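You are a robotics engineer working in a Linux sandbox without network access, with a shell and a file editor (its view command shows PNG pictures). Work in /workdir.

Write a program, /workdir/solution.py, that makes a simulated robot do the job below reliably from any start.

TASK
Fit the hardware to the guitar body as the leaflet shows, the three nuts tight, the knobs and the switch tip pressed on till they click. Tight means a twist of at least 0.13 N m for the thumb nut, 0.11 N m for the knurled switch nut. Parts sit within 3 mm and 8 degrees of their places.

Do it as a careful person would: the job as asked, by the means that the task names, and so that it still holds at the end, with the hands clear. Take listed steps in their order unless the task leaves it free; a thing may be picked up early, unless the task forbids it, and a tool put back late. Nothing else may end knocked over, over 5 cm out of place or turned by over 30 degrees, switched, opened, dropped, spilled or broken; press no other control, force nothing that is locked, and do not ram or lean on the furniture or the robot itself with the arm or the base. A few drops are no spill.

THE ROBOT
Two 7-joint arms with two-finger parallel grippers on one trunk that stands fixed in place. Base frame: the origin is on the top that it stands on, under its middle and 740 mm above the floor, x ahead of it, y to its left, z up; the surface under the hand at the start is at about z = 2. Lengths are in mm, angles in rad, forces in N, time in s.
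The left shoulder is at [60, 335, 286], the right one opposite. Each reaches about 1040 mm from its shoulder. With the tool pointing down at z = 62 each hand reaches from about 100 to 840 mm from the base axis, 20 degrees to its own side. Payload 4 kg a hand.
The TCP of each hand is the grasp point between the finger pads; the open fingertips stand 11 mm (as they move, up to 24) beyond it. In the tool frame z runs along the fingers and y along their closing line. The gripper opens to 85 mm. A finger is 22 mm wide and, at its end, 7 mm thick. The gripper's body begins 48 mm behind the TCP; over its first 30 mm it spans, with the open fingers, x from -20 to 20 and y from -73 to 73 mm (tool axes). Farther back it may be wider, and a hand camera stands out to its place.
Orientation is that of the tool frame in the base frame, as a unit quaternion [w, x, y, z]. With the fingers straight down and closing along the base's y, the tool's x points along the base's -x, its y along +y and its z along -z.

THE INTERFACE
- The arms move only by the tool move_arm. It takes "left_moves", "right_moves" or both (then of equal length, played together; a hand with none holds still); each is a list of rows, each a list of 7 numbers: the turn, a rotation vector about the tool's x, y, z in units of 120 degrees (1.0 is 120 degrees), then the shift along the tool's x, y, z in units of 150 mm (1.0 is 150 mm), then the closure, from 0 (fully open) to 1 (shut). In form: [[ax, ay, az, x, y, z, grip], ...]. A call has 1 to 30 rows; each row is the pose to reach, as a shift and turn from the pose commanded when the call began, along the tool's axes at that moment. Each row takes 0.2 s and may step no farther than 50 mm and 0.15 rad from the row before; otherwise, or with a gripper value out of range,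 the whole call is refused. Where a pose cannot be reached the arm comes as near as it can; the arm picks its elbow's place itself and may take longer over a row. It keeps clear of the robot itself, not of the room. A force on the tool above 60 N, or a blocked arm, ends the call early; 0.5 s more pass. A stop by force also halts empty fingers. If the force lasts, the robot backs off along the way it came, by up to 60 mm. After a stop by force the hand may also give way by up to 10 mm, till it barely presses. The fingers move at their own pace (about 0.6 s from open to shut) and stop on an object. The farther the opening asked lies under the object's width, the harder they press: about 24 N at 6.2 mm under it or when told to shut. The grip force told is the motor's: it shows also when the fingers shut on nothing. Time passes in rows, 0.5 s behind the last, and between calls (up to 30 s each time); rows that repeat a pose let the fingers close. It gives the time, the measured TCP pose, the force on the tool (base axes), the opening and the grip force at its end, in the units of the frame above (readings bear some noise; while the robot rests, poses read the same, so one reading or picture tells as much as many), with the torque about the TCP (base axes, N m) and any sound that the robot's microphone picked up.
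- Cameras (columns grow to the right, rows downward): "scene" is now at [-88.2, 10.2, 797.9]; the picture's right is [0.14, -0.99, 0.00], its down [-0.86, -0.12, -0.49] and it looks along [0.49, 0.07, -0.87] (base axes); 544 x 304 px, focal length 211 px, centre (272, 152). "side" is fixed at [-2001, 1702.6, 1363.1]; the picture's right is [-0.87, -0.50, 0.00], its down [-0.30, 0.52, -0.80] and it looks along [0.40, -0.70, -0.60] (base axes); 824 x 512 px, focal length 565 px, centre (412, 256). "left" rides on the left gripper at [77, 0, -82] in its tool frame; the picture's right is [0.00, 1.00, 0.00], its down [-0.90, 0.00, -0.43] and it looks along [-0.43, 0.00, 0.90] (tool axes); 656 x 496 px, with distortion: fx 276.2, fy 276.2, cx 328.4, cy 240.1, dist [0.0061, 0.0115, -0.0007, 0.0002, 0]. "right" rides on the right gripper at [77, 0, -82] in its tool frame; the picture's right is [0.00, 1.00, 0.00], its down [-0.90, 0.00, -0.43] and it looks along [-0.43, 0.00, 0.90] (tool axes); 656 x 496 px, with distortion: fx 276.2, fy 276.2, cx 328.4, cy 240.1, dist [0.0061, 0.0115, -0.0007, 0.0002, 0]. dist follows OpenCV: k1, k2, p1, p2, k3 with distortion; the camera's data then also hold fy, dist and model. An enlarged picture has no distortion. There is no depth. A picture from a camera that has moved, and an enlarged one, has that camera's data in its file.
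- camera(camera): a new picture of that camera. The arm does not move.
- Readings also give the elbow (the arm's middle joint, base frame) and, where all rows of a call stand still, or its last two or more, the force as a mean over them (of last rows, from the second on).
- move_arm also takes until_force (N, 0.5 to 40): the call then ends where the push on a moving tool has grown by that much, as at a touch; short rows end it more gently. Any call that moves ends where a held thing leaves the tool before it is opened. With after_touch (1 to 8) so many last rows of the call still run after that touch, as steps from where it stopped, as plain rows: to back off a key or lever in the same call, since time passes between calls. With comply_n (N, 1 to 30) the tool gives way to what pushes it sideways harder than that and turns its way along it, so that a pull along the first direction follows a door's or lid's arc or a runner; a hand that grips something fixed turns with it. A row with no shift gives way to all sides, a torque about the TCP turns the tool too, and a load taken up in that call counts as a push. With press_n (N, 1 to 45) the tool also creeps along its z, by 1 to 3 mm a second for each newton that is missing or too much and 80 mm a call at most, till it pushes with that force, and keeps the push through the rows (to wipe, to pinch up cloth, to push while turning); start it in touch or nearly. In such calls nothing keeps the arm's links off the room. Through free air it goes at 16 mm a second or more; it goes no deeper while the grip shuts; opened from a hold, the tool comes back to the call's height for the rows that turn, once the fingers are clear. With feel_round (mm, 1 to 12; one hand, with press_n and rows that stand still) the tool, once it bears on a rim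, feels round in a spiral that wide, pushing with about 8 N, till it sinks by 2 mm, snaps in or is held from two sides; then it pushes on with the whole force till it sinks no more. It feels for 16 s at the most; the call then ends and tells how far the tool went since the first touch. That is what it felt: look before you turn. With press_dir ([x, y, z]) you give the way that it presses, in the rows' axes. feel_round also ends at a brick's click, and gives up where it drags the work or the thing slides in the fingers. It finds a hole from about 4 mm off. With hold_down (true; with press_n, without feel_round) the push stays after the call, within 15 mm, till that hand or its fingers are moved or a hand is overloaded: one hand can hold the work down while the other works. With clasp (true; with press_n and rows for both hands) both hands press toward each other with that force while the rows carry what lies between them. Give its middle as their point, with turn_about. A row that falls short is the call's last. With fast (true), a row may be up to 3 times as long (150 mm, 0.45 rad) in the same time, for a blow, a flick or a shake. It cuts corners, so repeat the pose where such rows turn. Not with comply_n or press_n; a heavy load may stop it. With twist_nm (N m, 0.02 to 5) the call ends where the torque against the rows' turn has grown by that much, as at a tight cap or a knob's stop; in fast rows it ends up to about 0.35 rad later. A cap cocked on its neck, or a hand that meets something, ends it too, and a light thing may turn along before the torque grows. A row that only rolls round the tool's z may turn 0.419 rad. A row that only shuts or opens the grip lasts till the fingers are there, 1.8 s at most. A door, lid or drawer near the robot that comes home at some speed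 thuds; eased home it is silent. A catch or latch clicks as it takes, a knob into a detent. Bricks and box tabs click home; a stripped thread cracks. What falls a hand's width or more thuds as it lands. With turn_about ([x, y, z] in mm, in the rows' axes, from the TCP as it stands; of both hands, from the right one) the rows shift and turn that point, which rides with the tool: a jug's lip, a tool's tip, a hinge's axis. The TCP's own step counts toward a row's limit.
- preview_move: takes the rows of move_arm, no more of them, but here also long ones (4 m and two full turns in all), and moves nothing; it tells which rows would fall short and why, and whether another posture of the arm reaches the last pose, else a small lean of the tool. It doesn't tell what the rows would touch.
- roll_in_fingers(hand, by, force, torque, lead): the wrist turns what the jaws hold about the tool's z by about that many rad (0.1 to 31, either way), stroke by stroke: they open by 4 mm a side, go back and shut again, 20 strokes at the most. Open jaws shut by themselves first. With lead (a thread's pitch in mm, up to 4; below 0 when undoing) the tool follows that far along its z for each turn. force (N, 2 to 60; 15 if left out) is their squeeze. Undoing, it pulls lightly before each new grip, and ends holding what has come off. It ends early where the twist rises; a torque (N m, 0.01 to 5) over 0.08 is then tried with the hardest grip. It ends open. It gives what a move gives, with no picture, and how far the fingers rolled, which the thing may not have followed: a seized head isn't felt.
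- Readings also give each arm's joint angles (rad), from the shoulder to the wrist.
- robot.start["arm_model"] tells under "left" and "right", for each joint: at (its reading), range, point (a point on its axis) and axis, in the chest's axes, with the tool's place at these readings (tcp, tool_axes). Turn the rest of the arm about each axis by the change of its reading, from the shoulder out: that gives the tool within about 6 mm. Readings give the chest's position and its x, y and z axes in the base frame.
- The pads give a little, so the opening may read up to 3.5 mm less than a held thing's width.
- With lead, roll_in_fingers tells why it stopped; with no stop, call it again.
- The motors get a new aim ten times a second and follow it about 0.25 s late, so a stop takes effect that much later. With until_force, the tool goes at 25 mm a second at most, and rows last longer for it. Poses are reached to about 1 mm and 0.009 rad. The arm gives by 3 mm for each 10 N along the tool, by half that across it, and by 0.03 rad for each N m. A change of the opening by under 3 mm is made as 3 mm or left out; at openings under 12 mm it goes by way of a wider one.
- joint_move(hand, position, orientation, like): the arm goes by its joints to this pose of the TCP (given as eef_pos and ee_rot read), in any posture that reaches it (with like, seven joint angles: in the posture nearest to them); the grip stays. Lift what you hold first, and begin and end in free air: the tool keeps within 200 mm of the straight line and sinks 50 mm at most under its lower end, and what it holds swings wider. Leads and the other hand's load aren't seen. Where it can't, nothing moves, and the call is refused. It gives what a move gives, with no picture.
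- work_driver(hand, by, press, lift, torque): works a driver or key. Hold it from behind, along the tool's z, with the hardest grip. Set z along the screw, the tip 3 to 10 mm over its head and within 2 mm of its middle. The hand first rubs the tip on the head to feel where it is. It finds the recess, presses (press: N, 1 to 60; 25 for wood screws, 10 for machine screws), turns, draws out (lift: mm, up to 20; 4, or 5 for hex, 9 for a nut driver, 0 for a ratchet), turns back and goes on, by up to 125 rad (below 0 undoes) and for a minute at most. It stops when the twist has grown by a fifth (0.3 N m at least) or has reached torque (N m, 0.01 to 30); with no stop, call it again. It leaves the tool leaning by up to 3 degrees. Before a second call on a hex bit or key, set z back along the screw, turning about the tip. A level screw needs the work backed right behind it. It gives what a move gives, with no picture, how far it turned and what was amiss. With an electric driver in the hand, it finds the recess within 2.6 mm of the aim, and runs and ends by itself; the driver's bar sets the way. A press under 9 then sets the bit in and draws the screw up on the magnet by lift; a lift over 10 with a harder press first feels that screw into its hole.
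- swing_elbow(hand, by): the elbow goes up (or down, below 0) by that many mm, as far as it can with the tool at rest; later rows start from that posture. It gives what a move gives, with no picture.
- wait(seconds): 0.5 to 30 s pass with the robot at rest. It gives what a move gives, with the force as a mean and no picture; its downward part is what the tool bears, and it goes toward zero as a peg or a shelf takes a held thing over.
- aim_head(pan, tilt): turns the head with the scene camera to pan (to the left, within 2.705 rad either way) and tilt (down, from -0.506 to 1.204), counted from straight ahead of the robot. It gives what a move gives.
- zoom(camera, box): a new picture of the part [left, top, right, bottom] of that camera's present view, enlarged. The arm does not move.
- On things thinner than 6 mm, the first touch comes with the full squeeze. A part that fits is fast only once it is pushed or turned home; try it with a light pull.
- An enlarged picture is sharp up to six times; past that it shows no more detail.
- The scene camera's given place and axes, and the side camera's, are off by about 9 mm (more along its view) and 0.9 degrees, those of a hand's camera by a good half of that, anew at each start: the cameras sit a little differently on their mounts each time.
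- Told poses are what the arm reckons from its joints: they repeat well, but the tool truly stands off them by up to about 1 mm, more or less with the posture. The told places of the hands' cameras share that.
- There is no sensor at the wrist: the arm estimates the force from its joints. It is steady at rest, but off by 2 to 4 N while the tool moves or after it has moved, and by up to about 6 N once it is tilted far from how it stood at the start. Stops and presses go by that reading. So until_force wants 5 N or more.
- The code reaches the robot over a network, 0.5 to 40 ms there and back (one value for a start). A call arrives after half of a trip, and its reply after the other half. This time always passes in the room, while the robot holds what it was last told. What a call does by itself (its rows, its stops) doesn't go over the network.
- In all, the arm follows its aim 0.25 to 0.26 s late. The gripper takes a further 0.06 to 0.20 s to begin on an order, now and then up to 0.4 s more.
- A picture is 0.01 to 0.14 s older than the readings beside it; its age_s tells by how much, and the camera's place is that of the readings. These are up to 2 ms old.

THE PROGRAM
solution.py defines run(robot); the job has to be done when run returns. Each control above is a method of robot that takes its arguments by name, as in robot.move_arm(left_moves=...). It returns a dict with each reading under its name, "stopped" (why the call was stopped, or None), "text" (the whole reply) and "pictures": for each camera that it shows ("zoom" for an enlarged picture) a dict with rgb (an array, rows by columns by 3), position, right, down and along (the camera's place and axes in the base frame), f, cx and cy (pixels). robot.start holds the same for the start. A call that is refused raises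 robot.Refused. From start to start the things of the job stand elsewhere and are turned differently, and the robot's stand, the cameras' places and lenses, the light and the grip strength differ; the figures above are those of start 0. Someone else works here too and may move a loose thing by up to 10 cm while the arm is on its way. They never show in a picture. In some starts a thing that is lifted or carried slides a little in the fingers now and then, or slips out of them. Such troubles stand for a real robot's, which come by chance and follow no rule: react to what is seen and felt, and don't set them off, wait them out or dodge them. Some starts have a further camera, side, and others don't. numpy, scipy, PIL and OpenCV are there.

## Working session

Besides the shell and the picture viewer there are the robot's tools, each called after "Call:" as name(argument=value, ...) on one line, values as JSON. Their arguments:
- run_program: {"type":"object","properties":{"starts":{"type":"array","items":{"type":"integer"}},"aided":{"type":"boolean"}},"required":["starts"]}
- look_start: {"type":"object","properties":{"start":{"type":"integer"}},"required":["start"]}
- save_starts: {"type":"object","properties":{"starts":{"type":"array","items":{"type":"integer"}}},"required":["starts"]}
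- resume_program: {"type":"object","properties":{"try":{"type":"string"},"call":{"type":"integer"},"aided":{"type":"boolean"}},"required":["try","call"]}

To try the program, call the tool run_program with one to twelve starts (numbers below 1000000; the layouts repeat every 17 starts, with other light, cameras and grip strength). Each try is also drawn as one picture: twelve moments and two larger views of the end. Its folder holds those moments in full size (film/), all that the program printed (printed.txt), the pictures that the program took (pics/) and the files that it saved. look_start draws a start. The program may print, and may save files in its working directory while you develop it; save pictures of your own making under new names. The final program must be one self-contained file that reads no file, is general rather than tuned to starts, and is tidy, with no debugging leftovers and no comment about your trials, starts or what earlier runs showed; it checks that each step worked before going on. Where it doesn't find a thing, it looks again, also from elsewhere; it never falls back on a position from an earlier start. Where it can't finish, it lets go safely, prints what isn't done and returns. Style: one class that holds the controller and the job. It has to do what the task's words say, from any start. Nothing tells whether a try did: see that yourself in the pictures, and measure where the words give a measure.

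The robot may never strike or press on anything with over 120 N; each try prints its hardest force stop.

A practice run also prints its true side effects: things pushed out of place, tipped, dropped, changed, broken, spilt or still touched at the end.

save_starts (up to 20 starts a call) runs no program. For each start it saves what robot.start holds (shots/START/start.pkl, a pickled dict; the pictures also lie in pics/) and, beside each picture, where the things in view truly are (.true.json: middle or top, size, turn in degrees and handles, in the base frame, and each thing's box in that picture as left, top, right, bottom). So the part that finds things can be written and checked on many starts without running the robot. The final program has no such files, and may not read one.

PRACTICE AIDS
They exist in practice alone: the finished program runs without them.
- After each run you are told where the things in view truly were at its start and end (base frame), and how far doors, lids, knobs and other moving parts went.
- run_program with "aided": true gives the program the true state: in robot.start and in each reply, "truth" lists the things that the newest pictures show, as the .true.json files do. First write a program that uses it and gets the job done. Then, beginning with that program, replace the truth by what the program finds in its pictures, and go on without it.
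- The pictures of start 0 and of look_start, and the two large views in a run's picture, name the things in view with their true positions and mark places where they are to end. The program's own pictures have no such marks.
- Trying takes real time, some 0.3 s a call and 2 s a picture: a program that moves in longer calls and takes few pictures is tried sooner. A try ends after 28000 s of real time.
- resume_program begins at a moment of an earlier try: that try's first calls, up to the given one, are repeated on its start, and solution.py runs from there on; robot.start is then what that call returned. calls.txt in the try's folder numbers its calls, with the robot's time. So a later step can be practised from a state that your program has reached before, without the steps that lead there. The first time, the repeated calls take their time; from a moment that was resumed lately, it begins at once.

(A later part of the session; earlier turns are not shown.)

```bash
cd /workdir/dev; cat src/10_head.py src/20_util.py src/24_shapes.py src/26_parts.py
```

```text
"""Fits the hardware to the guitar body in the order of the leaflet.

Every part is found by its colour, measured by fitting its outline to
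close-ups from the hand cameras, stood upright if need be, measured again in
the fingers, and set on its place. Lengths are in mm, angles in rad; poses are
4 x 4 matrices in the base frame.
"""
from contextlib import suppress
from itertools import product
from types import SimpleNamespace

import cv2
import numpy as np
from scipy import ndimage
from scipy.spatial import ConvexHull, cKDTree
from scipy.spatial.transform import Rotation

cv2.setNumThreads(1)

HANDS = ("left", "right")
UP = np.array([0.0, 0.0, 1.0])

# The arm, the gripper and the nominal place of the camera on it.
UPPER_ARM, FOREARM, WRIST_TO_TCP = 421.0, 314.0, 309.5
REACH, STEEPEST_ARM, PARKING_BEARING = (258.0, 715.0), 1.45, 1.25
FULL_OPENING = 85.0
PAD_HALF_WIDTH, PAD_LENGTH, PAD_THICKNESS, RUBBER = 11.0, 37.5, 6.6, 1.55
TOOL_DOWN = np.diag([1.0, -1.0, -1.0])
CAMERA_MOUNT = np.array([[0.0, -0.90226, -0.43119, 77.0],
                         [1.0, 0.0, 0.0, 0.0],
                         [0.0, -0.43119, 0.90226, -81.5],
                         [0.0, 0.0, 0.0, 1.0]])
PAD_BOXES = ([108, 200, 548, 496], [120, 260, 310, 404], [346, 260, 536, 404], [230, 255, 426, 403])
HEAD_POLE = np.array([-20.0, 0.0, 0.0])

# The maps of the bench: their lower corner, their extent, and the cell of the colour maps.
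MAP_CORNER, MAP_EXTENT, MAP_CELL = np.array([-300, -1400]), (1300, 2800), 2
MAP_SHAPE = (MAP_EXTENT[0] // MAP_CELL, MAP_EXTENT[1] // MAP_CELL)

# Distances along a line of sight at which it is tested, and the contrast per pixel of a faint edge.
SIGHT_STEPS = np.array([0.5, 1.2, 2.2, 3.6, 5.5, 8, 11, 15, 19, 24])
FAINT_EDGE = 0.018
PART_COLOURS = ("dark", "pale", "gold")

# The shares of a part's edges that pictures must bear out for it to be perhaps, probably and surely there.
PERHAPS, PROBABLY, SURELY = 0.35, 0.45, 0.53

# Travel: the longest steps of a route in polar terms, and the height kept over things.
ROUTE_STEP, ROUTE_ROOM = np.array([0.06, 38.0, 38.0, 0.09, 0.09, 0.12]), 20.0

# The lines of sight, in the tool frame, that clear the fingers.
SIGHT_LINES = np.array([[toward, aside, 1.0] for toward in (-0.03, -0.22, -0.42) for aside in (-0.3, 0.0, 0.3)])

# Handling: the room kept under the fingers, their gaps beside a part (with what each costs), and the forces used.
FINGER_ROOM, HAND_ROOM = 0.6, 6.0
GRIP_GAPS, RELEASE_GAP = ((6.0, 0.0), (3.2, 1.2), (1.8, 3.0)), 3.5
TOUCH_FORCE, SEATING_FORCE, LIFTING_FORCE, CLICK_FORCE = 8.0, 10.0, 14.0, 32.0
ARM_GIVE = 0.3
THREAD_PITCH = 1.0
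ATTEMPTS = 16


def turn(vector):
    """Rotation matrices from rotation vectors."""
    return Rotation.from_rotvec(vector).as_matrix()


def headings(count):
    """Rotations that divide a full turn about the vertical evenly."""
    return turn(np.arange(count)[:, None] * 2 * np.pi / count * UP)


def rotvec(matrix):
    return Rotation.from_matrix(matrix[..., :3, :3]).as_rotvec()


def winding(poses):
    """Rotation vectors of a series of poses that grow on past half a turn instead of flipping over."""
    vectors = [np.zeros(3)]
    for vector in rotvec(poses):
        choices = vector + 2 * np.pi * np.array([[0], [1], [-1]]) * unit(vector)
        vectors.append(choices[np.linalg.norm(choices - vectors[-1], axis=1).argmin()])
    return np.array(vectors[1:])


def frame(rotation=np.eye(3), origin=(0.0, 0.0, 0.0)):
    """Poses from rotations and origins; either may be a stack."""
    rotation, origin = np.asarray(rotation, float), np.asarray(origin, float)
    pose = np.zeros(np.broadcast_shapes(rotation.shape[:-2], origin.shape[:-1]) + (4, 4))
    pose[..., :3, :3], pose[..., :3, 3], pose[..., 3, 3] = rotation, origin, 1.0
    return pose


def shifted(pose, shift):
    return frame(pose[..., :3, :3], pose[..., :3, 3] + shift)


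def carry(pose, points):
    """Points given in the frame of a pose, in the frame that holds the pose."""
    return np.asarray(points, float) @ pose[:3, :3].T + pose[:3, 3]


def within(pose, points):
    """The reverse of carry."""
    return (np.asarray(points, float) - pose[:3, 3]) @ pose[:3, :3]


def unit(vector):
    return vector / (np.linalg.norm(vector, axis=-1, keepdims=True) + 1e-12)


def angle_between(one, other):
    return np.arctan2(np.linalg.norm(np.cross(one, other), axis=-1), np.sum(one * other, -1))


def swing(start, goal):
    """The rotation vector of the shortest turn from one direction to another."""
    return unit(np.cross(start, goal) + [1e-9, 0, 0]) * angle_between(start, goal)[..., None]


def wrap(angle):
    return (angle + np.pi) % (2 * np.pi) - np.pi


def ramp(values, low, high):
    return np.clip((values - low) / (high - low), 0, 1)


def grid(*axes):
    """All combinations of the values on the axes, one in each row."""
    return np.stack(np.meshgrid(*axes, indexing="ij"), -1).reshape(-1, len(axes)).astype(float)


def fingertip(opening):
    """How far the fingertips stand beyond the TCP at this opening."""
    return np.sqrt(57.5 ** 2 - (opening / 2 - 5.7) ** 2) - 32.7


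def finger_points(width, gap):
    """Points in the tool frame on fingers that close to a width from a gap on each side."""
    half, tip = width / 2 + gap, fingertip(width)
    pad = grid(np.linspace(-11, 11, 7), np.linspace(width / 2 + 1.5, half + PAD_THICKNESS, 4), tip - np.array([0, 6, 16]))
    back = grid([-7, 0, 7], [half + 10, half + 14], tip - np.array([7, 26]))
    knuckle = grid([-14, 0, 14], half + np.array([0, 10, 20, 30]), [tip - 40])
    finger = np.vstack([pad, back, knuckle])
    return np.vstack([finger, finger * [1, -1, 1]])


def hand_points(opening):
    """Points in the tool frame on the links of the fingers, the camera and the wrist."""
    link = grid([-19, 0, 19], np.array([0.3, 0.65, 1.0]) * (opening * 0.3 + 50), [-38, -62])
    camera = grid([68, 84, 101], [-17, 0, 17], [-84, -114])
    rear = grid([-57, -40], [-25, 0, 25], [-79, -118])
    module = grid([55, 82], [-47, -16, 16, 47], [-142, -168])
    angle, height = grid(np.arange(10) * np.pi / 5, [-95, -130, -170, -215, -260, -310, -350]).T
    wrist = np.c_[45 * np.cos(angle), 45 * np.sin(angle), height]
    return np.vstack([link, link * [1, -1, 1], camera, rear, module, wrist])


def tilt_of(poses):
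    """The angle by which tool poses lean from straight down."""
    return np.arccos(np.clip(-poses[..., 2, 2], -1, 1))


def way_out(poses):
    """The steepest way up that lies in the plane of the pads."""
    return unit(UP - poses[..., 2:3, 1] * poses[..., :3, 1])


def lathe(profile, core=(0.0, 0.0), at=(0.0, 0.0)):
    """A profile of (radius, height) corners, swept round a rectangle with these half sides.

    A profile that runs upward bounds material, one that runs downward bounds a hole.
    """
    return np.array(profile, float).reshape(-1, 2), np.array(core, float), np.array(at, float)


def rim(radius, height, core, at, spacing):
    """Points and steps along a rectangle that is grown by a radius."""
    count = max(1, int(np.ceil(radius * np.pi / 2 / min(spacing, 0.5 * radius + 1e-9))))
    angles = np.r_[np.arange(4)[:, None] + np.linspace(0, 1, count + 1)] * np.pi / 2
    centres = at + core * np.array([[1, 1], [-1, 1], [-1, -1], [1, -1]])
    corners = (centres[:, None] + radius * np.stack([np.cos(angles), np.sin(angles)], -1)).reshape(-1, 2)
    corners = np.c_[corners, np.full(len(corners), height)]
    return dashes(corners, np.roll(corners, -1, 0), spacing)


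def dashes(starts, ends, spacing):
    """The middles and the steps of short pieces of straight lines."""
    starts, ends = np.asarray(starts, float), np.asarray(ends, float)
    counts = np.ceil(np.linalg.norm(ends - starts, axis=1) / spacing - 0.05).astype(int)
    line = np.repeat(np.arange(len(starts)), counts)
    piece = np.arange(len(line)) - np.repeat(np.cumsum(counts) - counts, counts) + 0.5
    steps = (ends - starts)[line] / counts[line, None]
    return starts[line] + piece[:, None] * steps, steps


def joined(pieces):
    return tuple(np.concatenate(column) for column in zip(*pieces))


def shape(lathes, marks=(), spacing=1.2):
    """A solid with its sharp rims; marks are flat details that hide nothing."""
    rims, walls = [], []
    for profile, core, at in [*lathes, *marks]:
        heading = np.arctan2(*np.diff(profile, axis=0).T)
        sharp = np.r_[True, np.abs(wrap(np.diff(heading))) > 0.17, True][:len(profile)]
        corners = np.unique(profile[sharp & (profile[:, 0] > 0)], axis=0)
        rims += [rim(radius, height, core, at, spacing) for radius, height in corners]
    for profile, core, at in lathes:
        walls += [[*at, *core, *low, *high] for low, high in zip(profile, profile[1:]) if low[1] != high[1]]
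    return SimpleNamespace(rims=joined(rims), walls=np.array(walls).reshape(-1, 8), spacing=spacing)


def inside(solid, points, depth=0.1):
    """Which of the points lie in the material of a solid."""
    x, y, z = np.moveaxis(np.asarray(points, np.float32), -1, 0)
    winding, radii = np.zeros(x.shape, np.int8), {}
    for *base, r0, z0, r1, z1 in solid.walls.tolist():
        at_x, at_y, half_x, half_y = key = tuple(base)
        if key not in radii:
            radii[key] = np.hypot(np.maximum(np.abs(x - at_x) - half_x, 0), np.maximum(np.abs(y - at_y) - half_y, 0))
        sign = 1 if z1 > z0 else -1
        bound = r0 - sign * depth + (r1 - r0) / (z1 - z0) * (z - z0)
        winding += np.int8(sign) * ((z >= min(z0, z1)) & (z < max(z0, z1)) & (radii[key] < bound))
    return winding > 0


def edges_seen(solid, eye, tolerance=0.3):
    """Points and steps along the rims and the contours of a solid that an eye in its frame sees.

    Edges that the eye sees within the tolerance of one another share their length.
    """
    walls = solid.walls[(solid.walls[:, 7] > solid.walls[:, 5]) & (solid.walls[:, 4] > 0)]
    at, core, (r0, z0, r1, z1) = walls[:, :2], walls[:, 2:4], walls[:, 4:].T
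    offset = eye[:2] - at
    sides = []
    for side in (-1, 1):
        corner = np.zeros_like(at)
        for _ in range(2):
            away = offset - corner
            cosine = (r0 + (r1 - r0) / (z1 - z0) * (eye[2] - z0)) / (np.hypot(*away.T) + 1e-9)
            angle = np.arctan2(away[:, 1], away[:, 0]) + side * np.arccos(np.clip(cosine, -1, 1))
            normal = np.c_[np.cos(angle), np.sin(angle)]
            corner = core * np.sign(normal)
        ends = [np.c_[at + corner + radius[:, None] * normal, height][np.abs(cosine) < 1]
                for radius, height in ((r0, z0), (r1, z1))]
        sides.append(dashes(*ends, solid.spacing))
    points, steps = joined([solid.rims, *sides])
    seen = ~hidden(solid, points, eye)
    points, steps = points[seen], steps[seen]
    across = np.linalg.svd(eye[None])[2][1:].T
    scale = (eye @ eye / ((eye - points) @ eye))[:, None]
    along = (steps + points * (steps @ eye / (eye @ eye))[:, None]) @ across
    return points, steps / crowding(scale * points @ across, along, 1.5 * solid.spacing, tolerance)[:, None]


def crowding(places, steps, reach, tolerance):
    """How many plane edges run together at each of their points."""
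    length, along = np.linalg.norm(steps, axis=1), unit(steps)
    one, other = cKDTree(places).query_pairs(np.hypot(reach, 2 * tolerance), output_type="ndarray").T
    gap = places[one] - places[other]
    lengthwise = np.abs((gap * along[one]).sum(1))
    across = np.abs(gap[:, 0] * along[one, 1] - gap[:, 1] * along[one, 0])
    share = np.maximum(0, 1 - lengthwise / reach) * np.maximum(0, 1 - across / (2 * tolerance))
    share *= (along[one] * along[other]).sum(1) ** 4
    total = length + np.bincount(one, share * length[other], len(places))
    return np.maximum(1, (total + np.bincount(other, share * length[one], len(places))) / reach)


def hidden(solid, points, eye):
    return inside(solid, points + SIGHT_STEPS[:, None, None] * unit(eye - points)).any(0)


def faces(axis, width, low, high, shunned=np.zeros((0, 3))):
    """Every way to grip a pair of faces that lie a width apart along an axis.

    Low and high are the corners of the patch midway between the faces that the pads should cover;
    the shunned points stand out from the faces, and the pads must keep off them.
    The grips are poses of the tool in the part's frame, each with a cost for how poorly it holds.
    """
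    closing, low, high = np.eye(3)[axis], np.array(low, float), np.array(high, float)
    patch = grid(*(np.linspace(start, end, 9 if end > start else 1) for start, end in zip(low, high)))
    span, tip = np.min((high - low)[high > low]), fingertip(width)
    along = -UP if axis < 2 else np.eye(3)[0]
    sign, angle, aside, depth = grid([1] if axis < 2 else [1, -1], np.radians(np.arange(-180, 180, 10)),
                                     [0, -4, 4, -7.5, 7.5, -9.5, 9.5],
                                     np.arange(-7, 14.1, 1.0 if span < 10 else 1.5)).T
    axes = turn(angle[:, None] * closing) @ np.stack(
        np.broadcast_arrays(sign[:, None] * np.cross(closing, along), sign[:, None] * closing, along), -1)
    origins = (low + high) / 2 - aside[:, None] * axes[:, :, 0] - (tip - depth)[:, None] * axes[:, :, 2]
    x, _, z = np.moveaxis((patch - origins[:, None]) @ axes, -1, 0)
    share = np.minimum(ramp(PAD_HALF_WIDTH - np.abs(x), 1.5, 2.5), ramp(tip - z, -0.5, 1.5)).mean(1)
    cost = 2 * (1 - share) + 0.7 * np.maximum(0, min(6, span) - share * span) + 0.06 * np.abs(aside)
    cost += 0.04 * np.abs(depth - span / 2 - 1.5) + (axis != 1) * 0.05 * abs(low[1] + high[1])
    x, _, z = np.moveaxis((shunned - origins[:, None]) @ axes, -1, 0)
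    keep = (share * span >= min(2.8, 0.8 * span)) & ((np.abs(x) > PAD_HALF_WIDTH + 1) | (z > tip + 1)).all(1)
    return SimpleNamespace(axis=axis, width=width, grips=frame(axes, origins)[keep], cost=cost[keep])


def kind(name, colour, count, size, lathes, marks=(), *, holds, lean):
    """A kind of part. Its frame lies in the middle of its underside, with y along its long side.

    Holds are the faces by which it is gripped; lean is the angle from which it still settles upright.
    """
    solid = shape(lathes, marks, spacing=0.9 + max(size) / 80)
    cell = 1.0 if max(size) < 40 else 2.0
    axes = [np.linspace(low + 0.15, low + side - 0.15, int(side / cell) + 1)
            for low, side in zip((-size[0] / 2, -size[1] / 2, 0), size)]
    cloud = grid(*axes)
    filled = inside(solid, cloud, 0).reshape([len(axis) for axis in axes])
    skin = cloud[(filled & ~ndimage.binary_erosion(filled)).ravel()]
    is_round = size[0] == size[1]
    spins = frame(headings(24 if is_round else 2))
    return SimpleNamespace(name=name, colour=colour, count=count, size=np.array(size, float), solid=solid, skin=skin,
                           hull=skin[ConvexHull(skin).vertices], cell=cell, round=is_round, spins=spins,
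                           middle=size[2] / 2 * UP, radius=max(size) / 2, holds=holds, lean=lean, sketches={})


def girth(width, low, high):
    return faces(1, width, (0, 0, low), (0, 0, high))


def ends(height, radius):
    return faces(2, height, (-radius, -radius, height / 2), (radius, radius, height / 2))


def flanks(width, height):
    return faces(0, width, (0, -8, 0), (0, 8, height))


def bar(width, height, top, half_top):
    """The holds of a long part: across its flanks or from top to bottom, in the middle or toward an end."""
    return [hold for y in (0, -26, 26) for hold in (
        faces(0, width, (0, y - 8, 0), (0, y + 8, height)),
        faces(2, top, (-half_top, y - 8, top / 2), (half_top, y + 8, top / 2)))]


STRINGS = np.arange(6) - 2.5
KNOB = [lathe([(3.2, 12), (3.2, 1), (4.2, 0), (10.9, 0), (10.9, 12.5), (10.5, 15.7), (7.2, 18)])]
KNOB_HOLDS = [girth(21.8, 0, 13), ends(18, 6)]
HUMBUCKER = kind("humbucker", "dark", 2, (38, 70, 26), [lathe([(1, 0), (1, 23.6)], (17.9, 33.9))],
                 [lathe([(2.5, 26)], at=at) for at in grid([-9.4, 9.4], 10 * STRINGS)],
                 holds=[flanks(38, 23.6), faces(1, 70, (-8, 0, 0), (8, 0, 23.6)), ends(26, 9)], lean=0.5)
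PICKUP_RING = kind("pickup ring", "pale", 2, (47, 90, 8),
                   [lathe([(3.1, 0), (3.1, 8)], (20.4, 41.9)), lathe([(0.2, 8), (0.2, 0)], (19.35, 35.35))],
                   holds=[flanks(47, 8), faces(0, 4, (21.5, -8, 0), (21.5, 8, 8)),
                          faces(1, 9.5, (-8, 40.2, 0), (8, 40.2, 8))], lean=0.5)
SWITCH_RING = kind("switch ring", "pale", 1, (34, 34, 2), [lathe([(6.7, 2), (6.7, 0), (17, 0), (17, 2)])],
                   holds=[girth(34, 0, 2)], lean=0.5)
POST = kind("bridge post", "pale", 2, (18, 18, 32),
            [lathe([(4, 0), (4, 16), (8.9, 16), (8.5, 21.6), (2, 21.6), (2, 31)])],
            holds=[girth(17.6, 16, 21.6), ends(32, 2)], lean=0.02)
TAILPIECE = kind("tailpiece", "pale", 1, (20, 102, 14),
                 [lathe([(7, 0), (7, 14)], (3, 44)), *(lathe([(3.4, 14), (3.4, 0)], at=(0, y)) for y in (-41, 41))],
                 [lathe([(0.1, 14.1)], (8, 0.65), (0, y)) for y in 10.4 * STRINGS],
                 holds=bar(20, 14, 14, 9), lean=0.76)
BRIDGE = kind("bridge", "pale", 1, (14, 88, 15),
              [lathe([(5, 0), (5, 11)], (2, 39)), *(lathe([(2.4, 11), (2.4, 0)], at=(0, y)) for y in (-37, 37)),
               *(lathe([(0.4, 11), (0.4, 15)], (1.6, 3.6), (0, y)) for y in 10.4 * STRINGS)],
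              holds=[*bar(14, 11, 15, 2), faces(2, 11, (3.3, -8, 5.5), (7, 8, 5.5), grid([2], range(-30, 31, 2), [5.5]))],
              lean=0.76)
SWITCH_NUT = kind("knurled switch nut", "pale", 1, (19, 19, 8),
                  [lathe([(6.1, 7.8), (6.1, 0.8), (6.9, 0), (9.4, 0.3), (9.2, 7.5)])],
                  holds=[girth(18.6, 0, 7.8), ends(8, 8)], lean=0.65)
THUMB_NUT = kind("thumb nut", "gold", 2, (18, 18, 12),
                 [lathe([(3.2, 9), (3.2, 0.7), (3.9, 0), (8.9, 0), (8.9, 9), (8.1, 10.6), (5.6, 12)])],
                 holds=[girth(17.8, 0, 9), ends(12, 5)], lean=0.55)
SWITCH_TIP = kind("switch tip", "gold", 1, (12, 12, 17),
                  [lathe([(2.3, 10), (2.3, 0.8), (3.1, 0), (5.7, 0), (5.7, 11.9), (5.1, 15), (2.3, 17)])],
                  holds=[girth(11.4, 0, 12), ends(17, 2)], lean=0.15)
CREAM_KNOB = kind("cream tone knob", "pale", 2, (22, 22, 18), KNOB, holds=KNOB_HOLDS, lean=0.35)
BLACK_KNOB = kind("black volume knob", "dark", 2, (22, 22, 18), KNOB, holds=KNOB_HOLDS, lean=0.35)
KINDS = (HUMBUCKER, PICKUP_RING, TAILPIECE, BRIDGE, SWITCH_RING, CREAM_KNOB, BLACK_KNOB, POST, SWITCH_NUT,
         THUMB_NUT, SWITCH_TIP)

# The body. Its frame lies on its top, in the middle of the rear cavity, with x toward the neck.
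BODY_HEIGHT = 45.0
BODY_OUTLINE = np.array([
    (-190, 0), (-188, -42), (-179, -84), (-165, -117), (-140, -137), (-107, -149), (-80, -151), (-44, -144),
    (7, -120), (49, -109), (85, -115), (118, -122), (160, -119), (185, -105), (191, -90), (184, -75), (160, -65),
    (159, -47), (173, -31), (173, 31), (169, 45), (179, 67), (214, 79), (224, 97), (213, 117), (172, 127),
    (127, 126), (76, 115), (34, 122), (-11, 144), (-74, 154), (-110, 149), (-146, 127), (-171, 96), (-187, 54)])
BODY_OUTLINE = np.c_[BODY_OUTLINE, np.zeros(len(BODY_OUTLINE))]
CAVITIES, BUSHINGS, STUDS, SWITCH = [(0, 0), (98, 0)], [(-44, -37), (-44, 37)], [(-90, -41), (-90, 41)], [(136, 92)]
OUTER_POTS, INNER_POTS = [(-74, -130), (-140, -108)], [(-42, -92), (-102, -86)]
SOCKETS = [(solid, frame(origin=[x, y, 0])) for solid, spots in (
    (shape([], [lathe([(0.2, 0)], (19.4, 35.4))], 2.0), CAVITIES),
    (shape([], [lathe([(4.1, 0)]), lathe([(6.5, 0)])]), BUSHINGS),
    (shape([lathe([(2.95, 1), (2.95, 21)])]), STUDS),
    (shape([lathe([(6, 0), (6, 8.4), (2, 8.4), (2, 25.5)])]), SWITCH),
    (shape([lathe([(3, 2), (3, 13.5)])]), OUTER_POTS + INNER_POTS)) for x, y in spots]


def places(kind, spots, seat, entry, drop, twist=0.0, clicks=False):
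    """Places on the body, with the heights of a part's underside when it is home and when it first meets the place.

    Drop is how far above home the fingers may have to stop; twist is the torque that a nut is tightened with.
    """
    return [SimpleNamespace(kind=kind, home=frame(origin=[x, y, seat]), depth=entry - seat, drop=drop, twist=twist,
                            clicks=clicks) for x, y in spots]


STEPS = [*places(HUMBUCKER, CAVITIES, -14, 0, drop=6),
         *places(PICKUP_RING, CAVITIES, 0, 8, drop=2.5),
         *places(SWITCH_RING, SWITCH, 0, 9, drop=5),
         *places(POST, BUSHINGS, -13.6, 2, drop=7),
         *places(TAILPIECE, [(-90, 0)], 0, 22, drop=5),
         *places(BRIDGE, [(-44, 0)], 8, 18, drop=4),
         *places(SWITCH_NUT, SWITCH, 2, 9, drop=-1, twist=0.17),
         *places(THUMB_NUT, STUDS, 14, 22, drop=-1, twist=0.19),
         *places(SWITCH_TIP, SWITCH, 13.5, 26, drop=5, clicks=True),
         *places(CREAM_KNOB, OUTER_POTS, 2.5, 14.5, drop=4.5, clicks=True),
         *places(BLACK_KNOB, INNER_POTS, 2.5, 14.5, drop=4.5, clicks=True)]

# The boards, and the leaflet with its frame in the middle of its front foot and x toward the wall.
BOARD_SIZE = np.array([300, 144, 18])
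BOARD = shape([lathe([(1, 0), (1, BOARD_SIZE[2])], BOARD_SIZE[:2] / 2 - 1)], spacing=5)
BOARD_CORNERS = np.array([(1, 1, 0), (-1, 1, 0), (-1, -1, 0), (1, -1, 0)]) * (BOARD_SIZE / 2 + 0.5)
PEG_SHOULDER, PEG_HEIGHT = 25.5, 36.0
LEAFLET_HALF_WIDTH, LEAFLET_HALF_DEPTH, LEAFLET_HEIGHT = 210, 95, 265
WALL_DISTANCE, WORK_HALF_WIDTH, CLUTTER_HEIGHT = 190, 505, 115


def pad_edges(opening):
    """The edges of the finger pads that a hand's camera sees, in the tool frame."""
    half, tip = opening / 2 + 0.1, fingertip(opening)
    near, far, rear = PAD_HALF_WIDTH - 0.3, -PAD_HALF_WIDTH - 0.3, tip - PAD_LENGTH
    lines = np.array([[(near, half + PAD_THICKNESS, rear + 1), (near, half + PAD_THICKNESS, tip - 4)],
                      [(near, half + RUBBER, rear), (near, half + RUBBER, tip - 4)],
                      [(near, half + RUBBER, rear), (near, half + PAD_THICKNESS - 0.5, rear)],
                      [(far, half, rear), (far, half, tip - 5)],
                      [(far + 5, half, tip), (near - 5, half, tip)]])
    lines = np.vstack([lines, lines * [1, -1, 1]])
    return dashes(lines[:, 0], lines[:, 1], 1.0)
```

```bash
cd /workdir/dev; cat src/28_edges.py src/29a_colours.py src/29b_pose.py src/30_init.py
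```

```text
def project(view, points):
    """The pixels of points in a view, and the pixels per mm there."""
    seen = within(view.eye, points)
    scale = view.focal / np.maximum(seen[..., 2], 1.0)
    return seen[..., :2] * scale[..., None] + view.centre, scale


def on_level(view, pixels, height):
    """The points at a height that a view shows at these pixels."""
    pixels = np.asarray(pixels, float)
    rays = np.concatenate([(pixels - view.centre) / view.focal, np.ones(pixels.shape[:-1] + (1,))], -1)
    rays = rays @ view.eye[:3, :3].T
    return view.eye[:3, 3] + rays * (height - view.eye[2, 3]) / np.minimum(rays[..., 2:], -0.02)


def tones(rgb):
    """Brightness, redness and yellowness on a scale on which shade is a mere offset."""
    levels = np.arange(256, dtype=np.float32)
    red, green, blue = np.moveaxis(0.65 * np.log((levels + 14) / (310 - levels))[rgb], -1, 0)
    return cv2.GaussianBlur(np.dstack([(red + green + blue) / 3, red - green, green - blue]), (0, 0), 0.9)


def view_of(shot):
    """A picture with its camera's data, prepared for measuring."""
    axes = Rotation.from_matrix(np.c_[shot["right"], shot["down"], shot["along"]]).as_matrix()
    shades = tones(shot["rgb"])
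    return SimpleNamespace(rgb=shot["rgb"], tones=shades, soft=cv2.GaussianBlur(shades, (0, 0), 2), focal=shot["f"],
                           centre=np.array([shot["cx"], shot["cy"]]) - 0.5, eye=frame(axes, shot["position"]))


def sample(image, pixels):
    pixels = np.asarray(pixels, np.float32)
    values = cv2.remap(image, pixels.reshape(len(pixels), -1, 2), None, cv2.INTER_LINEAR,
                       borderMode=cv2.BORDER_REPLICATE)
    return values.reshape(pixels.shape[:-1] + image.shape[2:])


def trace(view, pose, edges):
    """The edges of a posed thing in a view: points, pixels, normals, pixels per mm and lengths in mm."""
    points, steps = edges(view, pose)
    points = carry(pose, points)
    pixels, scale = project(view, points)
    along = project(view, points + steps @ pose[:3, :3].T)[0] - pixels
    keep = ((pixels > 3) & (pixels < np.array(view.rgb.shape[1::-1]) - 4)).all(1)
    along, scale = along[keep], scale[keep]
    return points[keep], pixels[keep], unit(along)[:, ::-1] * [1, -1], scale, np.linalg.norm(along, axis=1) / scale


def nearest_edges(view, pixels, normals, reach):
    """How far along each normal the likeliest edge lies, and how clear it is, from 0 to 1."""
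    stride = max(0.5, reach.max() / 12)
    offsets = np.arange(-np.ceil(1.5 * reach.max() / stride) - 2, np.ceil(1.5 * reach.max() / stride) + 3) * stride
    image = view.tones if stride < 1.5 else view.soft
    line = pixels[:, None] + offsets[:, None] * normals[:, None]
    aside = 1.5 * max(1.0, stride) * normals[:, None, ::-1] * [1, -1]
    left, middle, right = (sample(image, line + side * aside) for side in (-1, 0, 1))
    profile = (left + middle + right) / 3
    across = np.linalg.norm(profile[:, 2:] - profile[:, :-2], axis=2) / (2 * stride)
    lengthwise = np.linalg.norm(right - left, axis=2)[:, 1:-1] / (3 * max(1.0, stride))
    clear = across ** 2 / (across ** 2 + (2.5 * lengthwise) ** 2 + FAINT_EDGE ** 2)
    peak = (across[:, 1:-1] >= across[:, 2:]) & (across[:, 1:-1] > across[:, :-2])
    merit = peak * (clear * across ** 0.4)[:, 1:-1] * np.exp(-0.5 * (offsets[2:-2] / (0.7 * reach[:, None])) ** 2)
    rows, best = np.arange(len(pixels)), merit.argmax(1) + 1
    before, top, after = (across[rows, best + step] for step in (-1, 0, 1))
    fine = np.clip(0.5 * (before - after) / np.minimum(before - 2 * top + after, -1e-9), -0.5, 0.5)
    return offsets[1:-1][best] + fine * stride, clear[rows, best] * (merit.max(1) > 0)


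def edge_support(views, pose, edges, tolerance=0.3):
    """The length of a posed thing's edges that the views bear out, and their whole length, per view."""
    found = whole = 0.0
    for view in views:
        _, pixels, normals, scale, length = trace(view, pose, edges)
        if len(pixels):
            slack = np.hypot(tolerance * scale, 0.5)
            miss, clear = nearest_edges(view, pixels, normals, 1.5 * slack)
            found += length @ (clear * np.exp(-0.5 * (miss / slack) ** 2))
            whole += length.sum()
    return found / max(len(views), 1), whole / max(len(views), 1)


def fit(views, pose, edges, pivot, spread, reaches):
    """Moves a pose till the thing's edges lie on those in the views.

    The spread tells how far it may shift along and turn about the base axes through the pivot;
    the edges are sought within each of the reaches in turn.
    """
    moved, stiffness = np.zeros(6), np.diag(1 / np.asarray(spread, float) ** 2)
    for reach in reaches:
        centre, rows = carry(pose, pivot), []
        for view in views:
            points, pixels, normals, scale, length = trace(view, pose, edges)
            if len(pixels):
                miss, clear = nearest_edges(view, pixels, normals, np.maximum(reach * scale, 1.2))
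                slope = np.c_[normals, -(normals * (pixels - view.centre)).sum(1) / view.focal] @ view.eye[:3, :3].T
                noise = np.hypot(0.35 * reach, 0.3 / scale)
                rows.append((np.c_[slope, np.cross(points - centre, slope)] / noise[:, None],
                             miss / scale / noise, clear * length / 4))
        if not rows:
            break
        slopes, misses, weights = joined(rows)
        step = np.zeros(6)
        for width in (3.0, 1.5, 1.0):
            weighted = slopes.T * weights / (1 + ((misses - slopes @ step) / width) ** 2)
            step = np.linalg.solve(weighted @ slopes + stiffness, weighted @ misses - stiffness @ moved)
        moved += step
        pose = frame(turn(step[3:]), centre + step[:3]) @ shifted(pose, -centre)
    return pose


def edge_maps(view, slack):
    """For eight directions, how clear an edge lies within some pixels of each cell, and the cells' size."""
    size = max(1.0, slack / 1.5)
    image = cv2.resize(view.tones, None, fx=1 / np.sqrt(size), fy=1 / np.sqrt(size), interpolation=cv2.INTER_AREA)
    dx, dy = (cv2.Sobel(image, -1, *order) / (8 * np.sqrt(size)) for order in ((1, 0), (0, 1)))
    xx, xy, yy = (cv2.blur((one * other).sum(2), (3, 3)) for one, other in ((dx, dx), (dx, dy), (dy, dy)))
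    maps = []
    for angle in np.arange(8) * np.pi / 8:
        across = xx * np.cos(angle) ** 2 + xy * np.sin(2 * angle) + yy * np.sin(angle) ** 2
        clear = across / (across + 4 * np.abs(xx + yy - across) + (2 * FAINT_EDGE) ** 2)
        clear = cv2.dilate(clear, cv2.getStructuringElement(cv2.MORPH_ELLIPSE, (2 * int(slack / np.sqrt(size) / 2) + 1,) * 2))
        clear = cv2.resize(clear, None, fx=1 / np.sqrt(size), fy=1 / np.sqrt(size), interpolation=cv2.INTER_AREA)
        maps.append(cv2.GaussianBlur(clear, (0, 0), 0.7))
    return np.array(maps, np.float32), size


def search(views, poses, shifts, edges, pivot, tolerance):
    """Gives each pose the shift at which it matches the views' edges best; the best come first."""
    merit = np.zeros((len(poses), len(shifts)), np.float32)
    centre = np.mean([carry(pose, pivot) for pose in poses], 0)
    for view in views:
        origin, scale = project(view, centre)
        maps, size = edge_maps(view, tolerance * scale)
        moves = np.rint((project(view, centre + shifts)[0] - origin) / size).astype(int)
        border = np.abs(moves).max() + 2
        maps = np.pad(maps - 0.22, ((0, 0), (border, border), (border, border)))
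        moves = (moves @ [1, maps.shape[2]]).astype(np.int32)
        for row, pose in enumerate(poses):
            _, pixels, normals, _, length = trace(view, pose, edges)
            column, line = ((pixels + 0.5) / size + border).astype(int).T
            layer = np.rint(np.arctan2(normals[:, 1], normals[:, 0]) / np.pi * 8).astype(int) % 8
            cells = np.ravel_multi_index((layer, line, column), maps.shape).astype(np.int32)
            merit[row] += length.astype(np.float32) @ maps.take(cells[:, None] + moves)
    return shifted(np.asarray(poses), shifts[merit.argmax(1)])[np.argsort(-merit.max(1))]


def disc(radius):
    return cv2.getStructuringElement(cv2.MORPH_ELLIPSE, (2 * int(radius) + 1,) * 2)


def colours(view):
    """How far each pixel is of each colour, judged against the wood in the view."""
    light, red, yellow = np.moveaxis(view.tones, -1, 0)
    levels = cv2.GaussianBlur(view.rgb + np.float32(5), (0, 0), 0.9)
    warmth = np.log(levels[..., 0] / levels[..., 1])
    wooden = (red > 0.08) & (yellow > 0.12) & (yellow < 2.6 * red) & (light > -0.8)
    wood, warm = np.array([0.1, 0.25, 0.33]), 0.15
    if wooden.mean() > 0.03:
        wooden &= yellow > np.percentile(yellow[wooden], 85) - 0.15
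        wood, warm = np.median(view.tones[wooden], 0), np.percentile(warmth[wooden], 35)
    teal, dark, grey = ramp(-red, 0.2, 0.4), ramp(wood[0] - light, 0.7, 1.1), ramp(warm - warmth, 0.035, 0.085)
    return {"teal": teal,
            "dark": dark * ramp(-red, -0.75 * wood[1], -0.45 * wood[1]),
            "pale": grey * (1 - dark) * (1 - teal),
            "gold": ramp(np.hypot(yellow - wood[2], np.maximum(red - wood[1], 0)), 0.14, 0.32) * (yellow > wood[2]),
            "brown": ramp(warmth - warm, 0.025, 0.06),
            "paper": grey * ramp(light - wood[0], -0.35, -0.1)}


def islands(view, scale):
    """The pixels on sharp edges, and those of the small things that they enclose; scale is in pixels per mm."""
    slope = np.sqrt(sum((cv2.Sobel(view.tones, -1, *order) ** 2).sum(2) for order in ((1, 0), (0, 1)))) / 8
    sharp = cv2.dilate((slope > 0.03).astype(np.uint8), disc(1))
    _, labels, boxes, _ = cv2.connectedComponentsWithStats(1 - sharp, connectivity=4)
    enclosed = np.hypot(boxes[:, 2], boxes[:, 3]) < 115 * scale
    enclosed[np.r_[labels[0], labels[-1], labels[:, 0], labels[:, -1]]] = False
    enclosed[0] = True
    return sharp, cv2.morphologyEx(enclosed[labels].astype(np.float32), cv2.MORPH_OPEN, disc(4.5 * scale + 1))


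def cells(points, size=1):
    """The rows and columns at these points in a map of the bench with cells of that size."""
    index = np.rint((np.asarray(points)[..., :2] - MAP_CORNER) / size).astype(int)
    return tuple(np.clip(index[..., axis], 0, MAP_EXTENT[axis] // size - 1) for axis in (0, 1))


def map_places():
    """The points on the bench under the cells of a colour map."""
    axes = [corner + MAP_CELL * np.arange(count) for corner, count in zip(MAP_CORNER, MAP_SHAPE)]
    return grid(*axes, [0]).reshape(*MAP_SHAPE, 3)


def area(corners, size=1):
    """The cells of a map that lie within a polygon."""
    mask = np.zeros(np.array(MAP_EXTENT) // size, np.uint8)
    polygon = np.rint(16 * (np.asarray(corners)[:, 1::-1] - MAP_CORNER[::-1]) / size).astype(np.int32)
    return cv2.fillPoly(mask, [polygon], 1, shift=4) > 0


def covered(points, margin):
    """The cells of a colour map that lie within a margin of some points."""
    mask = np.zeros(MAP_SHAPE, bool)
    mask[cells(points, MAP_CELL)] = True
    return grown(mask, margin / MAP_CELL)


def grown(mask, radius):
    return cv2.distanceTransform((~mask).astype(np.uint8), cv2.DIST_L2, 3) <= radius


def chart(views, levels):
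    """Maps of the bench from above at these levels: one for each colour, and one of sharp edges."""
    places = map_places() + np.asarray(levels)[..., None] * UP
    maps, total = {}, np.full(MAP_SHAPE, 1e-3, np.float32)
    for view in views:
        size = np.array(view.rgb.shape[1::-1])
        rows, columns = cells(on_level(view, grid([0, size[0]], [0, size[1]]), 0.0), MAP_CELL)
        window = np.s_[rows.min():rows.max() + 1, columns.min():columns.max() + 1]
        pixels, _ = project(view, places[window])
        steep = -unit(places[window] - view.eye[:3, 3])[..., 2]
        weight = ramp(np.minimum(pixels, size - pixels).min(-1), 2, 30) * steep ** 6
        layers = colours(view)
        layers["sharp"], island = islands(view, view.focal / view.eye[2, 3])
        layers["foreign"] = np.max([layers[name] for name in ("teal", "dark", "pale")], 0)
        for name, layer in layers.items():
            layer = (layer * island if name in PART_COLOURS else layer).astype(np.float32)
            maps.setdefault(name, np.zeros(MAP_SHAPE, np.float32))[window] += weight * sample(layer, pixels)
        total[window] += weight
    return {"seen": total > 0.01, **{name: layer / total for name, layer in maps.items()}}


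def best_match(layer, footprint, yaws, margin, allowed):
    """Where a footprint of points stands out most on a map from its margin: the contrast and the pose."""
    half = int((np.linalg.norm(footprint[:, :2], axis=1).max() + margin) / MAP_CELL) + 2
    left, top, width, height = cv2.boundingRect(allowed.astype(np.uint8))
    window = np.s_[max(top - half, 0):top + height + half, max(left - half, 0):left + width + half]
    best = (0.0, None)
    for yaw in yaws if allowed.any() else ():
        inner = np.zeros((2 * half + 1,) * 2, np.uint8)
        inner[tuple(np.rint(footprint[:, :2] @ turn(yaw * UP)[:2, :2].T / MAP_CELL).astype(int).T + half)] = 1
        inner = cv2.morphologyEx(inner, cv2.MORPH_CLOSE, disc(1))
        outer = cv2.dilate(inner, disc(margin / MAP_CELL)) - cv2.dilate(inner, disc(1))
        contrast = cv2.filter2D(layer[window], -1, inner / inner.sum() - outer / outer.sum()) * allowed[window]
        _, value, _, (column, row) = cv2.minMaxLoc(contrast)
        if value > best[0]:
            place = MAP_CORNER + MAP_CELL * np.array([row + window[0].start, column + window[1].start])
            best = (value, frame(turn(yaw * UP), [*place, 0]))
    return best


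def part_edges(kind):
    return lambda view, pose: edges_seen(kind.solid, within(pose, view.eye[:3, 3]))


def part_sketch(kind, tolerance):
    """Like part_edges, but rougher and remembered from one search to the next."""
    def edges(view, pose):
        key = tuple(np.rint(9 * unit(within(pose, view.eye[:3, 3]) - kind.middle)))
        if key not in kind.sketches:
            points, steps = edges_seen(kind.solid, 180 * unit(np.array(key)) + kind.middle, tolerance / 2)
            kind.sketches[key] = points[::2], 2 * steps[::2]
        return kind.sketches[key]
    return edges


def attitudes(kind):
    """The ways in which a part may stand, lean or lie."""
    if kind.round:
        angles = [(yaw, tilt, 0) for tilt in range(0, 181, 15)
                  for yaw in np.linspace(0, 360, max(1, round(24 * np.sin(np.radians(tilt)))), endpoint=False)]
    else:
        leans = [(0, 0, 180), (14, 0, 360), (28, 0, 360), (0, 22, 360), (15, 22, 360), (-15, 22, 360)]
        if kind is not PICKUP_RING:
            leans += [(0, 90, 360), (14, 90, 360), (-14, 90, 360), (0, 180, 180), (14, 180, 360)]
        angles = [(yaw, pitch, roll) for pitch, roll, span in leans for yaw in range(0, span, 6)]
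    return Rotation.from_euler("ZXY", angles, degrees=True).as_matrix()


def judge(views, kind, pose):
    """A sighting of a part at a pose: how well the views bear it out."""
    found, whole = edge_support(views, pose, part_edges(kind))
    return SimpleNamespace(kind=kind, pose=pose, merit=found - 0.3 * whole, share=found / (whole + 1e-6))


def likeliest(sightings):
    return max(sightings, key=lambda sighting: sighting.merit)


def refit(views, kind, pose, spread, reaches):
    return judge(views, kind, fit(views, pose, part_edges(kind), kind.middle, spread, reaches))


def find_pose(views, kind, point, floors, doubt):
    """The sighting of a part that rests on one of the floors within the doubt of a point."""
    tolerance = 0.6 + kind.size.max() / 45
    axes = attitudes(kind)
    origins = np.c_[(point - axes @ kind.middle)[:, :2], -(axes[:, 2] @ kind.skin.T).min(1)]
    shifts = grid(*[np.arange(-doubt, doubt + 0.1, tolerance)] * 2, [0])
    reaches, sightings = [1.4 * tolerance, 0.8 * tolerance, 0.5 * tolerance, 0.4], []
    for floor in floors:
        poses = search(views, frame(axes, origins + floor * UP), shifts, part_sketch(kind, tolerance), kind.middle,
                       tolerance)
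        unlike = [pose for pose in poses[3:40] if pose[:3, 2] @ poses[0][:3, 2] < 0.5]
        sightings += [refit(views, kind, pose, [5, 5, 3, 0.2, 0.2, 0.2], reaches) for pose in [*poses[:3], *unlike[:2]]]
    return likeliest(sightings)


def find_in_fingers(view, kind, pose, downs):
    """The sighting of a held part in the tool frame; it can only have slid and turned in the plane of the pads.

    One picture tells little of its distance, so that is chosen to agree with a slide along the given ways down.
    """
    reaches, middle = [1.5, 0.9, 0.5, 0.3, 0.25], carry(pose, kind.middle)
    unmoved = refit([view], kind, pose, [0.6, 0.2, 1.2, 0.01, 0.03, 0.006], reaches)
    ray = unit((middle - view.eye[:3, 3]) * [1, 0, 1])
    angle, depth = grid(np.radians(np.arange(-24, 25, 4)), np.arange(-4, 13, 2.5)).T
    poses = frame(turn(angle[:, None] * [0, 1, 0]), middle + depth[:, None] * ray) @ shifted(pose, -middle)
    shifts = np.arange(-12, 12.1, 0.6)[:, None] * np.cross(ray, [0, 1, 0])
    slid = likeliest([refit([view], kind, guess, [2, 0.2, 4, 0.01, 0.1, 0.006], reaches)
                      for guess in search([view], poses, shifts, part_edges(kind), kind.middle, 0.6)[:4]])
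    seen = slid if slid.share > unmoved.share + 0.08 else unmoved
    moved = carry(seen.pose, kind.middle) - middle
    slide = 2 * max(0, np.linalg.norm(np.cross(moved, ray)) - 0.8)
    weights = np.linalg.solve(0.2 * np.eye(3) + slide ** 2 * downs.T @ downs / len(downs), ray)
    seen.pose = shifted(seen.pose, -ray * (weights @ moved) / (weights @ ray + 0.45))
    return seen


def colour_shares(views, kind, pose):
    """How much of a part's picture is of each colour."""
    shares = []
    for view in views:
        mask = np.zeros(view.rgb.shape[:2], np.uint8)
        pixels, scale = project(view, carry(pose, kind.skin))
        columns, rows = np.clip(np.rint(pixels), 0, np.array(mask.shape[::-1]) - 1).astype(int).T
        mask[rows, columns] = 1
        mask = cv2.morphologyEx(mask, cv2.MORPH_CLOSE, disc(kind.cell * scale.mean() + 1)) > 0
        layers = colours(view)
        shares.append([layers[name][mask].mean() for name in PART_COLOURS])
    return dict(zip(PART_COLOURS, np.mean(shares, 0)))


def body_edges(done, centre, radius):
    """The edges of the sockets and of the fitted parts within a radius of a point of the body."""
    parts = [(step.kind.solid, step.home) for step in done]
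    near = [(solid, place) for solid, place in SOCKETS + parts if np.hypot(*(place[:2, 3] - centre[:2])) < radius + 45]
    known = {}

    def edges(view, pose):
        if id(view) not in known:
            eye, pieces = within(pose, view.eye[:3, 3]), []
            for solid, place in near:
                points, steps = edges_seen(solid, within(place, eye))
                points = carry(place, points)
                keep = (points[:, 2] > -0.1) & (np.hypot(*(points - centre)[:, :2].T) < radius)
                for other, home in near:
                    if home is not place:
                        keep[keep] &= ~hidden(other, within(home, points[keep]), within(home, eye))
                pieces.append((points[keep], steps[keep]))
            known[id(view)] = joined(pieces)
        return known[id(view)]
    return edges


def board_edges(view, pose):
    return edges_seen(BOARD, within(pose, view.eye[:3, 3]))


def outline_points(corners):
    """Points 2 mm apart that fill an outline."""
    points = grid(*(np.arange(low, high, 2.0) for low, high in zip(corners.min(0)[:2], corners.max(0)[:2])), [0])
    return points[area(corners + [400, 0, 0])[cells(points + [400, 0, 0])]]


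def rests(kind, width, grips):
    """The best way to set a part down from each grip: its cost, and the tool's pose over the origin of a floor.

    Upright is best, even from a lean; else the part is laid on its side, a step toward standing it up.
    With a finger under it, a part has to stand on the whole edge of its underside, or it tumbles off the pad.
    """
    wristward = unit(-grips[:, :3, 2] * (1 - (not kind.round) * np.abs(grips[:, 2:3, 1]) * [0, 1, 0]))
    flank = unit(wristward * [1, 1 if kind.round else 0, 0])
    points = np.vstack([finger_points(width, 1), hand_points(width + 2 * RELEASE_GAP)])
    spare = np.where(points[:, 2] < -30, HAND_ROOM, FINGER_ROOM) + 0.3
    costs, poses = [], []
    lengthwise = 0 if kind.round else 0.45 * unit(wristward * [1, 1, 0])[:, 1] ** 2
    for up, stage, limit in ((UP, 0, kind.lean + lengthwise), (flank, 9, 0.15), (-UP, 18, 0.15)):
        toward = swing(np.broadcast_to(up, wristward.shape), wristward)
        for share in (0, 0.5, 0.75, 1):
            lean = np.minimum(share * limit, np.linalg.norm(toward, axis=1))
            upward = (turn(unit(toward) * lean[:, None]) @ np.asarray(up)[..., None])[..., 0]
            parts = frame(turn(swing(upward, UP)))
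            tools = parts @ grips
            lowest = (parts[:, 2, :3] @ kind.hull.T).min(1)
            drop = np.maximum(0, lowest - (tools[:, 2, :3] @ points.T - spare).min(1) - tools[:, 2, 3])
            cost = stage + 2 * (lean / limit) ** 2 + (0.3 + 4 * np.abs(tools[:, 2, 1])) * drop + tilt_of(tools) ** 2
            costs.append(np.where(drop < 2 + 12 * kind.lean, cost, np.inf))
            poses.append(shifted(tools, (drop - lowest)[:, None] * UP))
    best = np.argmin(costs, 0), np.arange(len(grips))
    return np.array(costs)[best], np.array(poses)[best]


class GuitarFitter:
    """The controller of the two arms and the job that they do.

    A step that goes wrong raises RuntimeError, and is then begun again from what the cameras show.
    """

    def __init__(self, robot):
        self.robot = robot
        self.state = robot.start
        self.random = np.random.default_rng(0)
        chest = np.array(robot.start["chest position"])
        axes = {hand: np.array(robot.start["arm_model"][hand]["point"]) for hand in HANDS}
        self.shoulder = {hand: chest + [*axes[hand][0, :2], axes[hand][1, 2]] for hand in HANDS}
        self.bias = {hand: np.zeros(3) for hand in HANDS}
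        self.aim = {hand: self.reading(hand) for hand in HANDS}
        self.mount = dict.fromkeys(HANDS, CAMERA_MOUNT)
        self.closure = dict.fromkeys(HANDS, 0.0)
        self.held = dict.fromkeys(HANDS)
        self.parked = dict.fromkeys(HANDS, False)
        self.unreached = {hand: [] for hand in HANDS}

        self.places = map_places()
        self.body = self.leaflet = self.last_seen = self.placed = None
        self.boards, self.loose, self.done, self.unsure, self.bumps = [], [], [], [], []
        self.work_area = self.marked = np.zeros(MAP_SHAPE, bool)
        self.clutter = np.select([self.places[..., 0] > 720, self.places[..., 0] > 450], [2000, 280], 120)
        self.setbacks, self.detours, self.clicked = 0, 0, False
        self.draw_heights()
```

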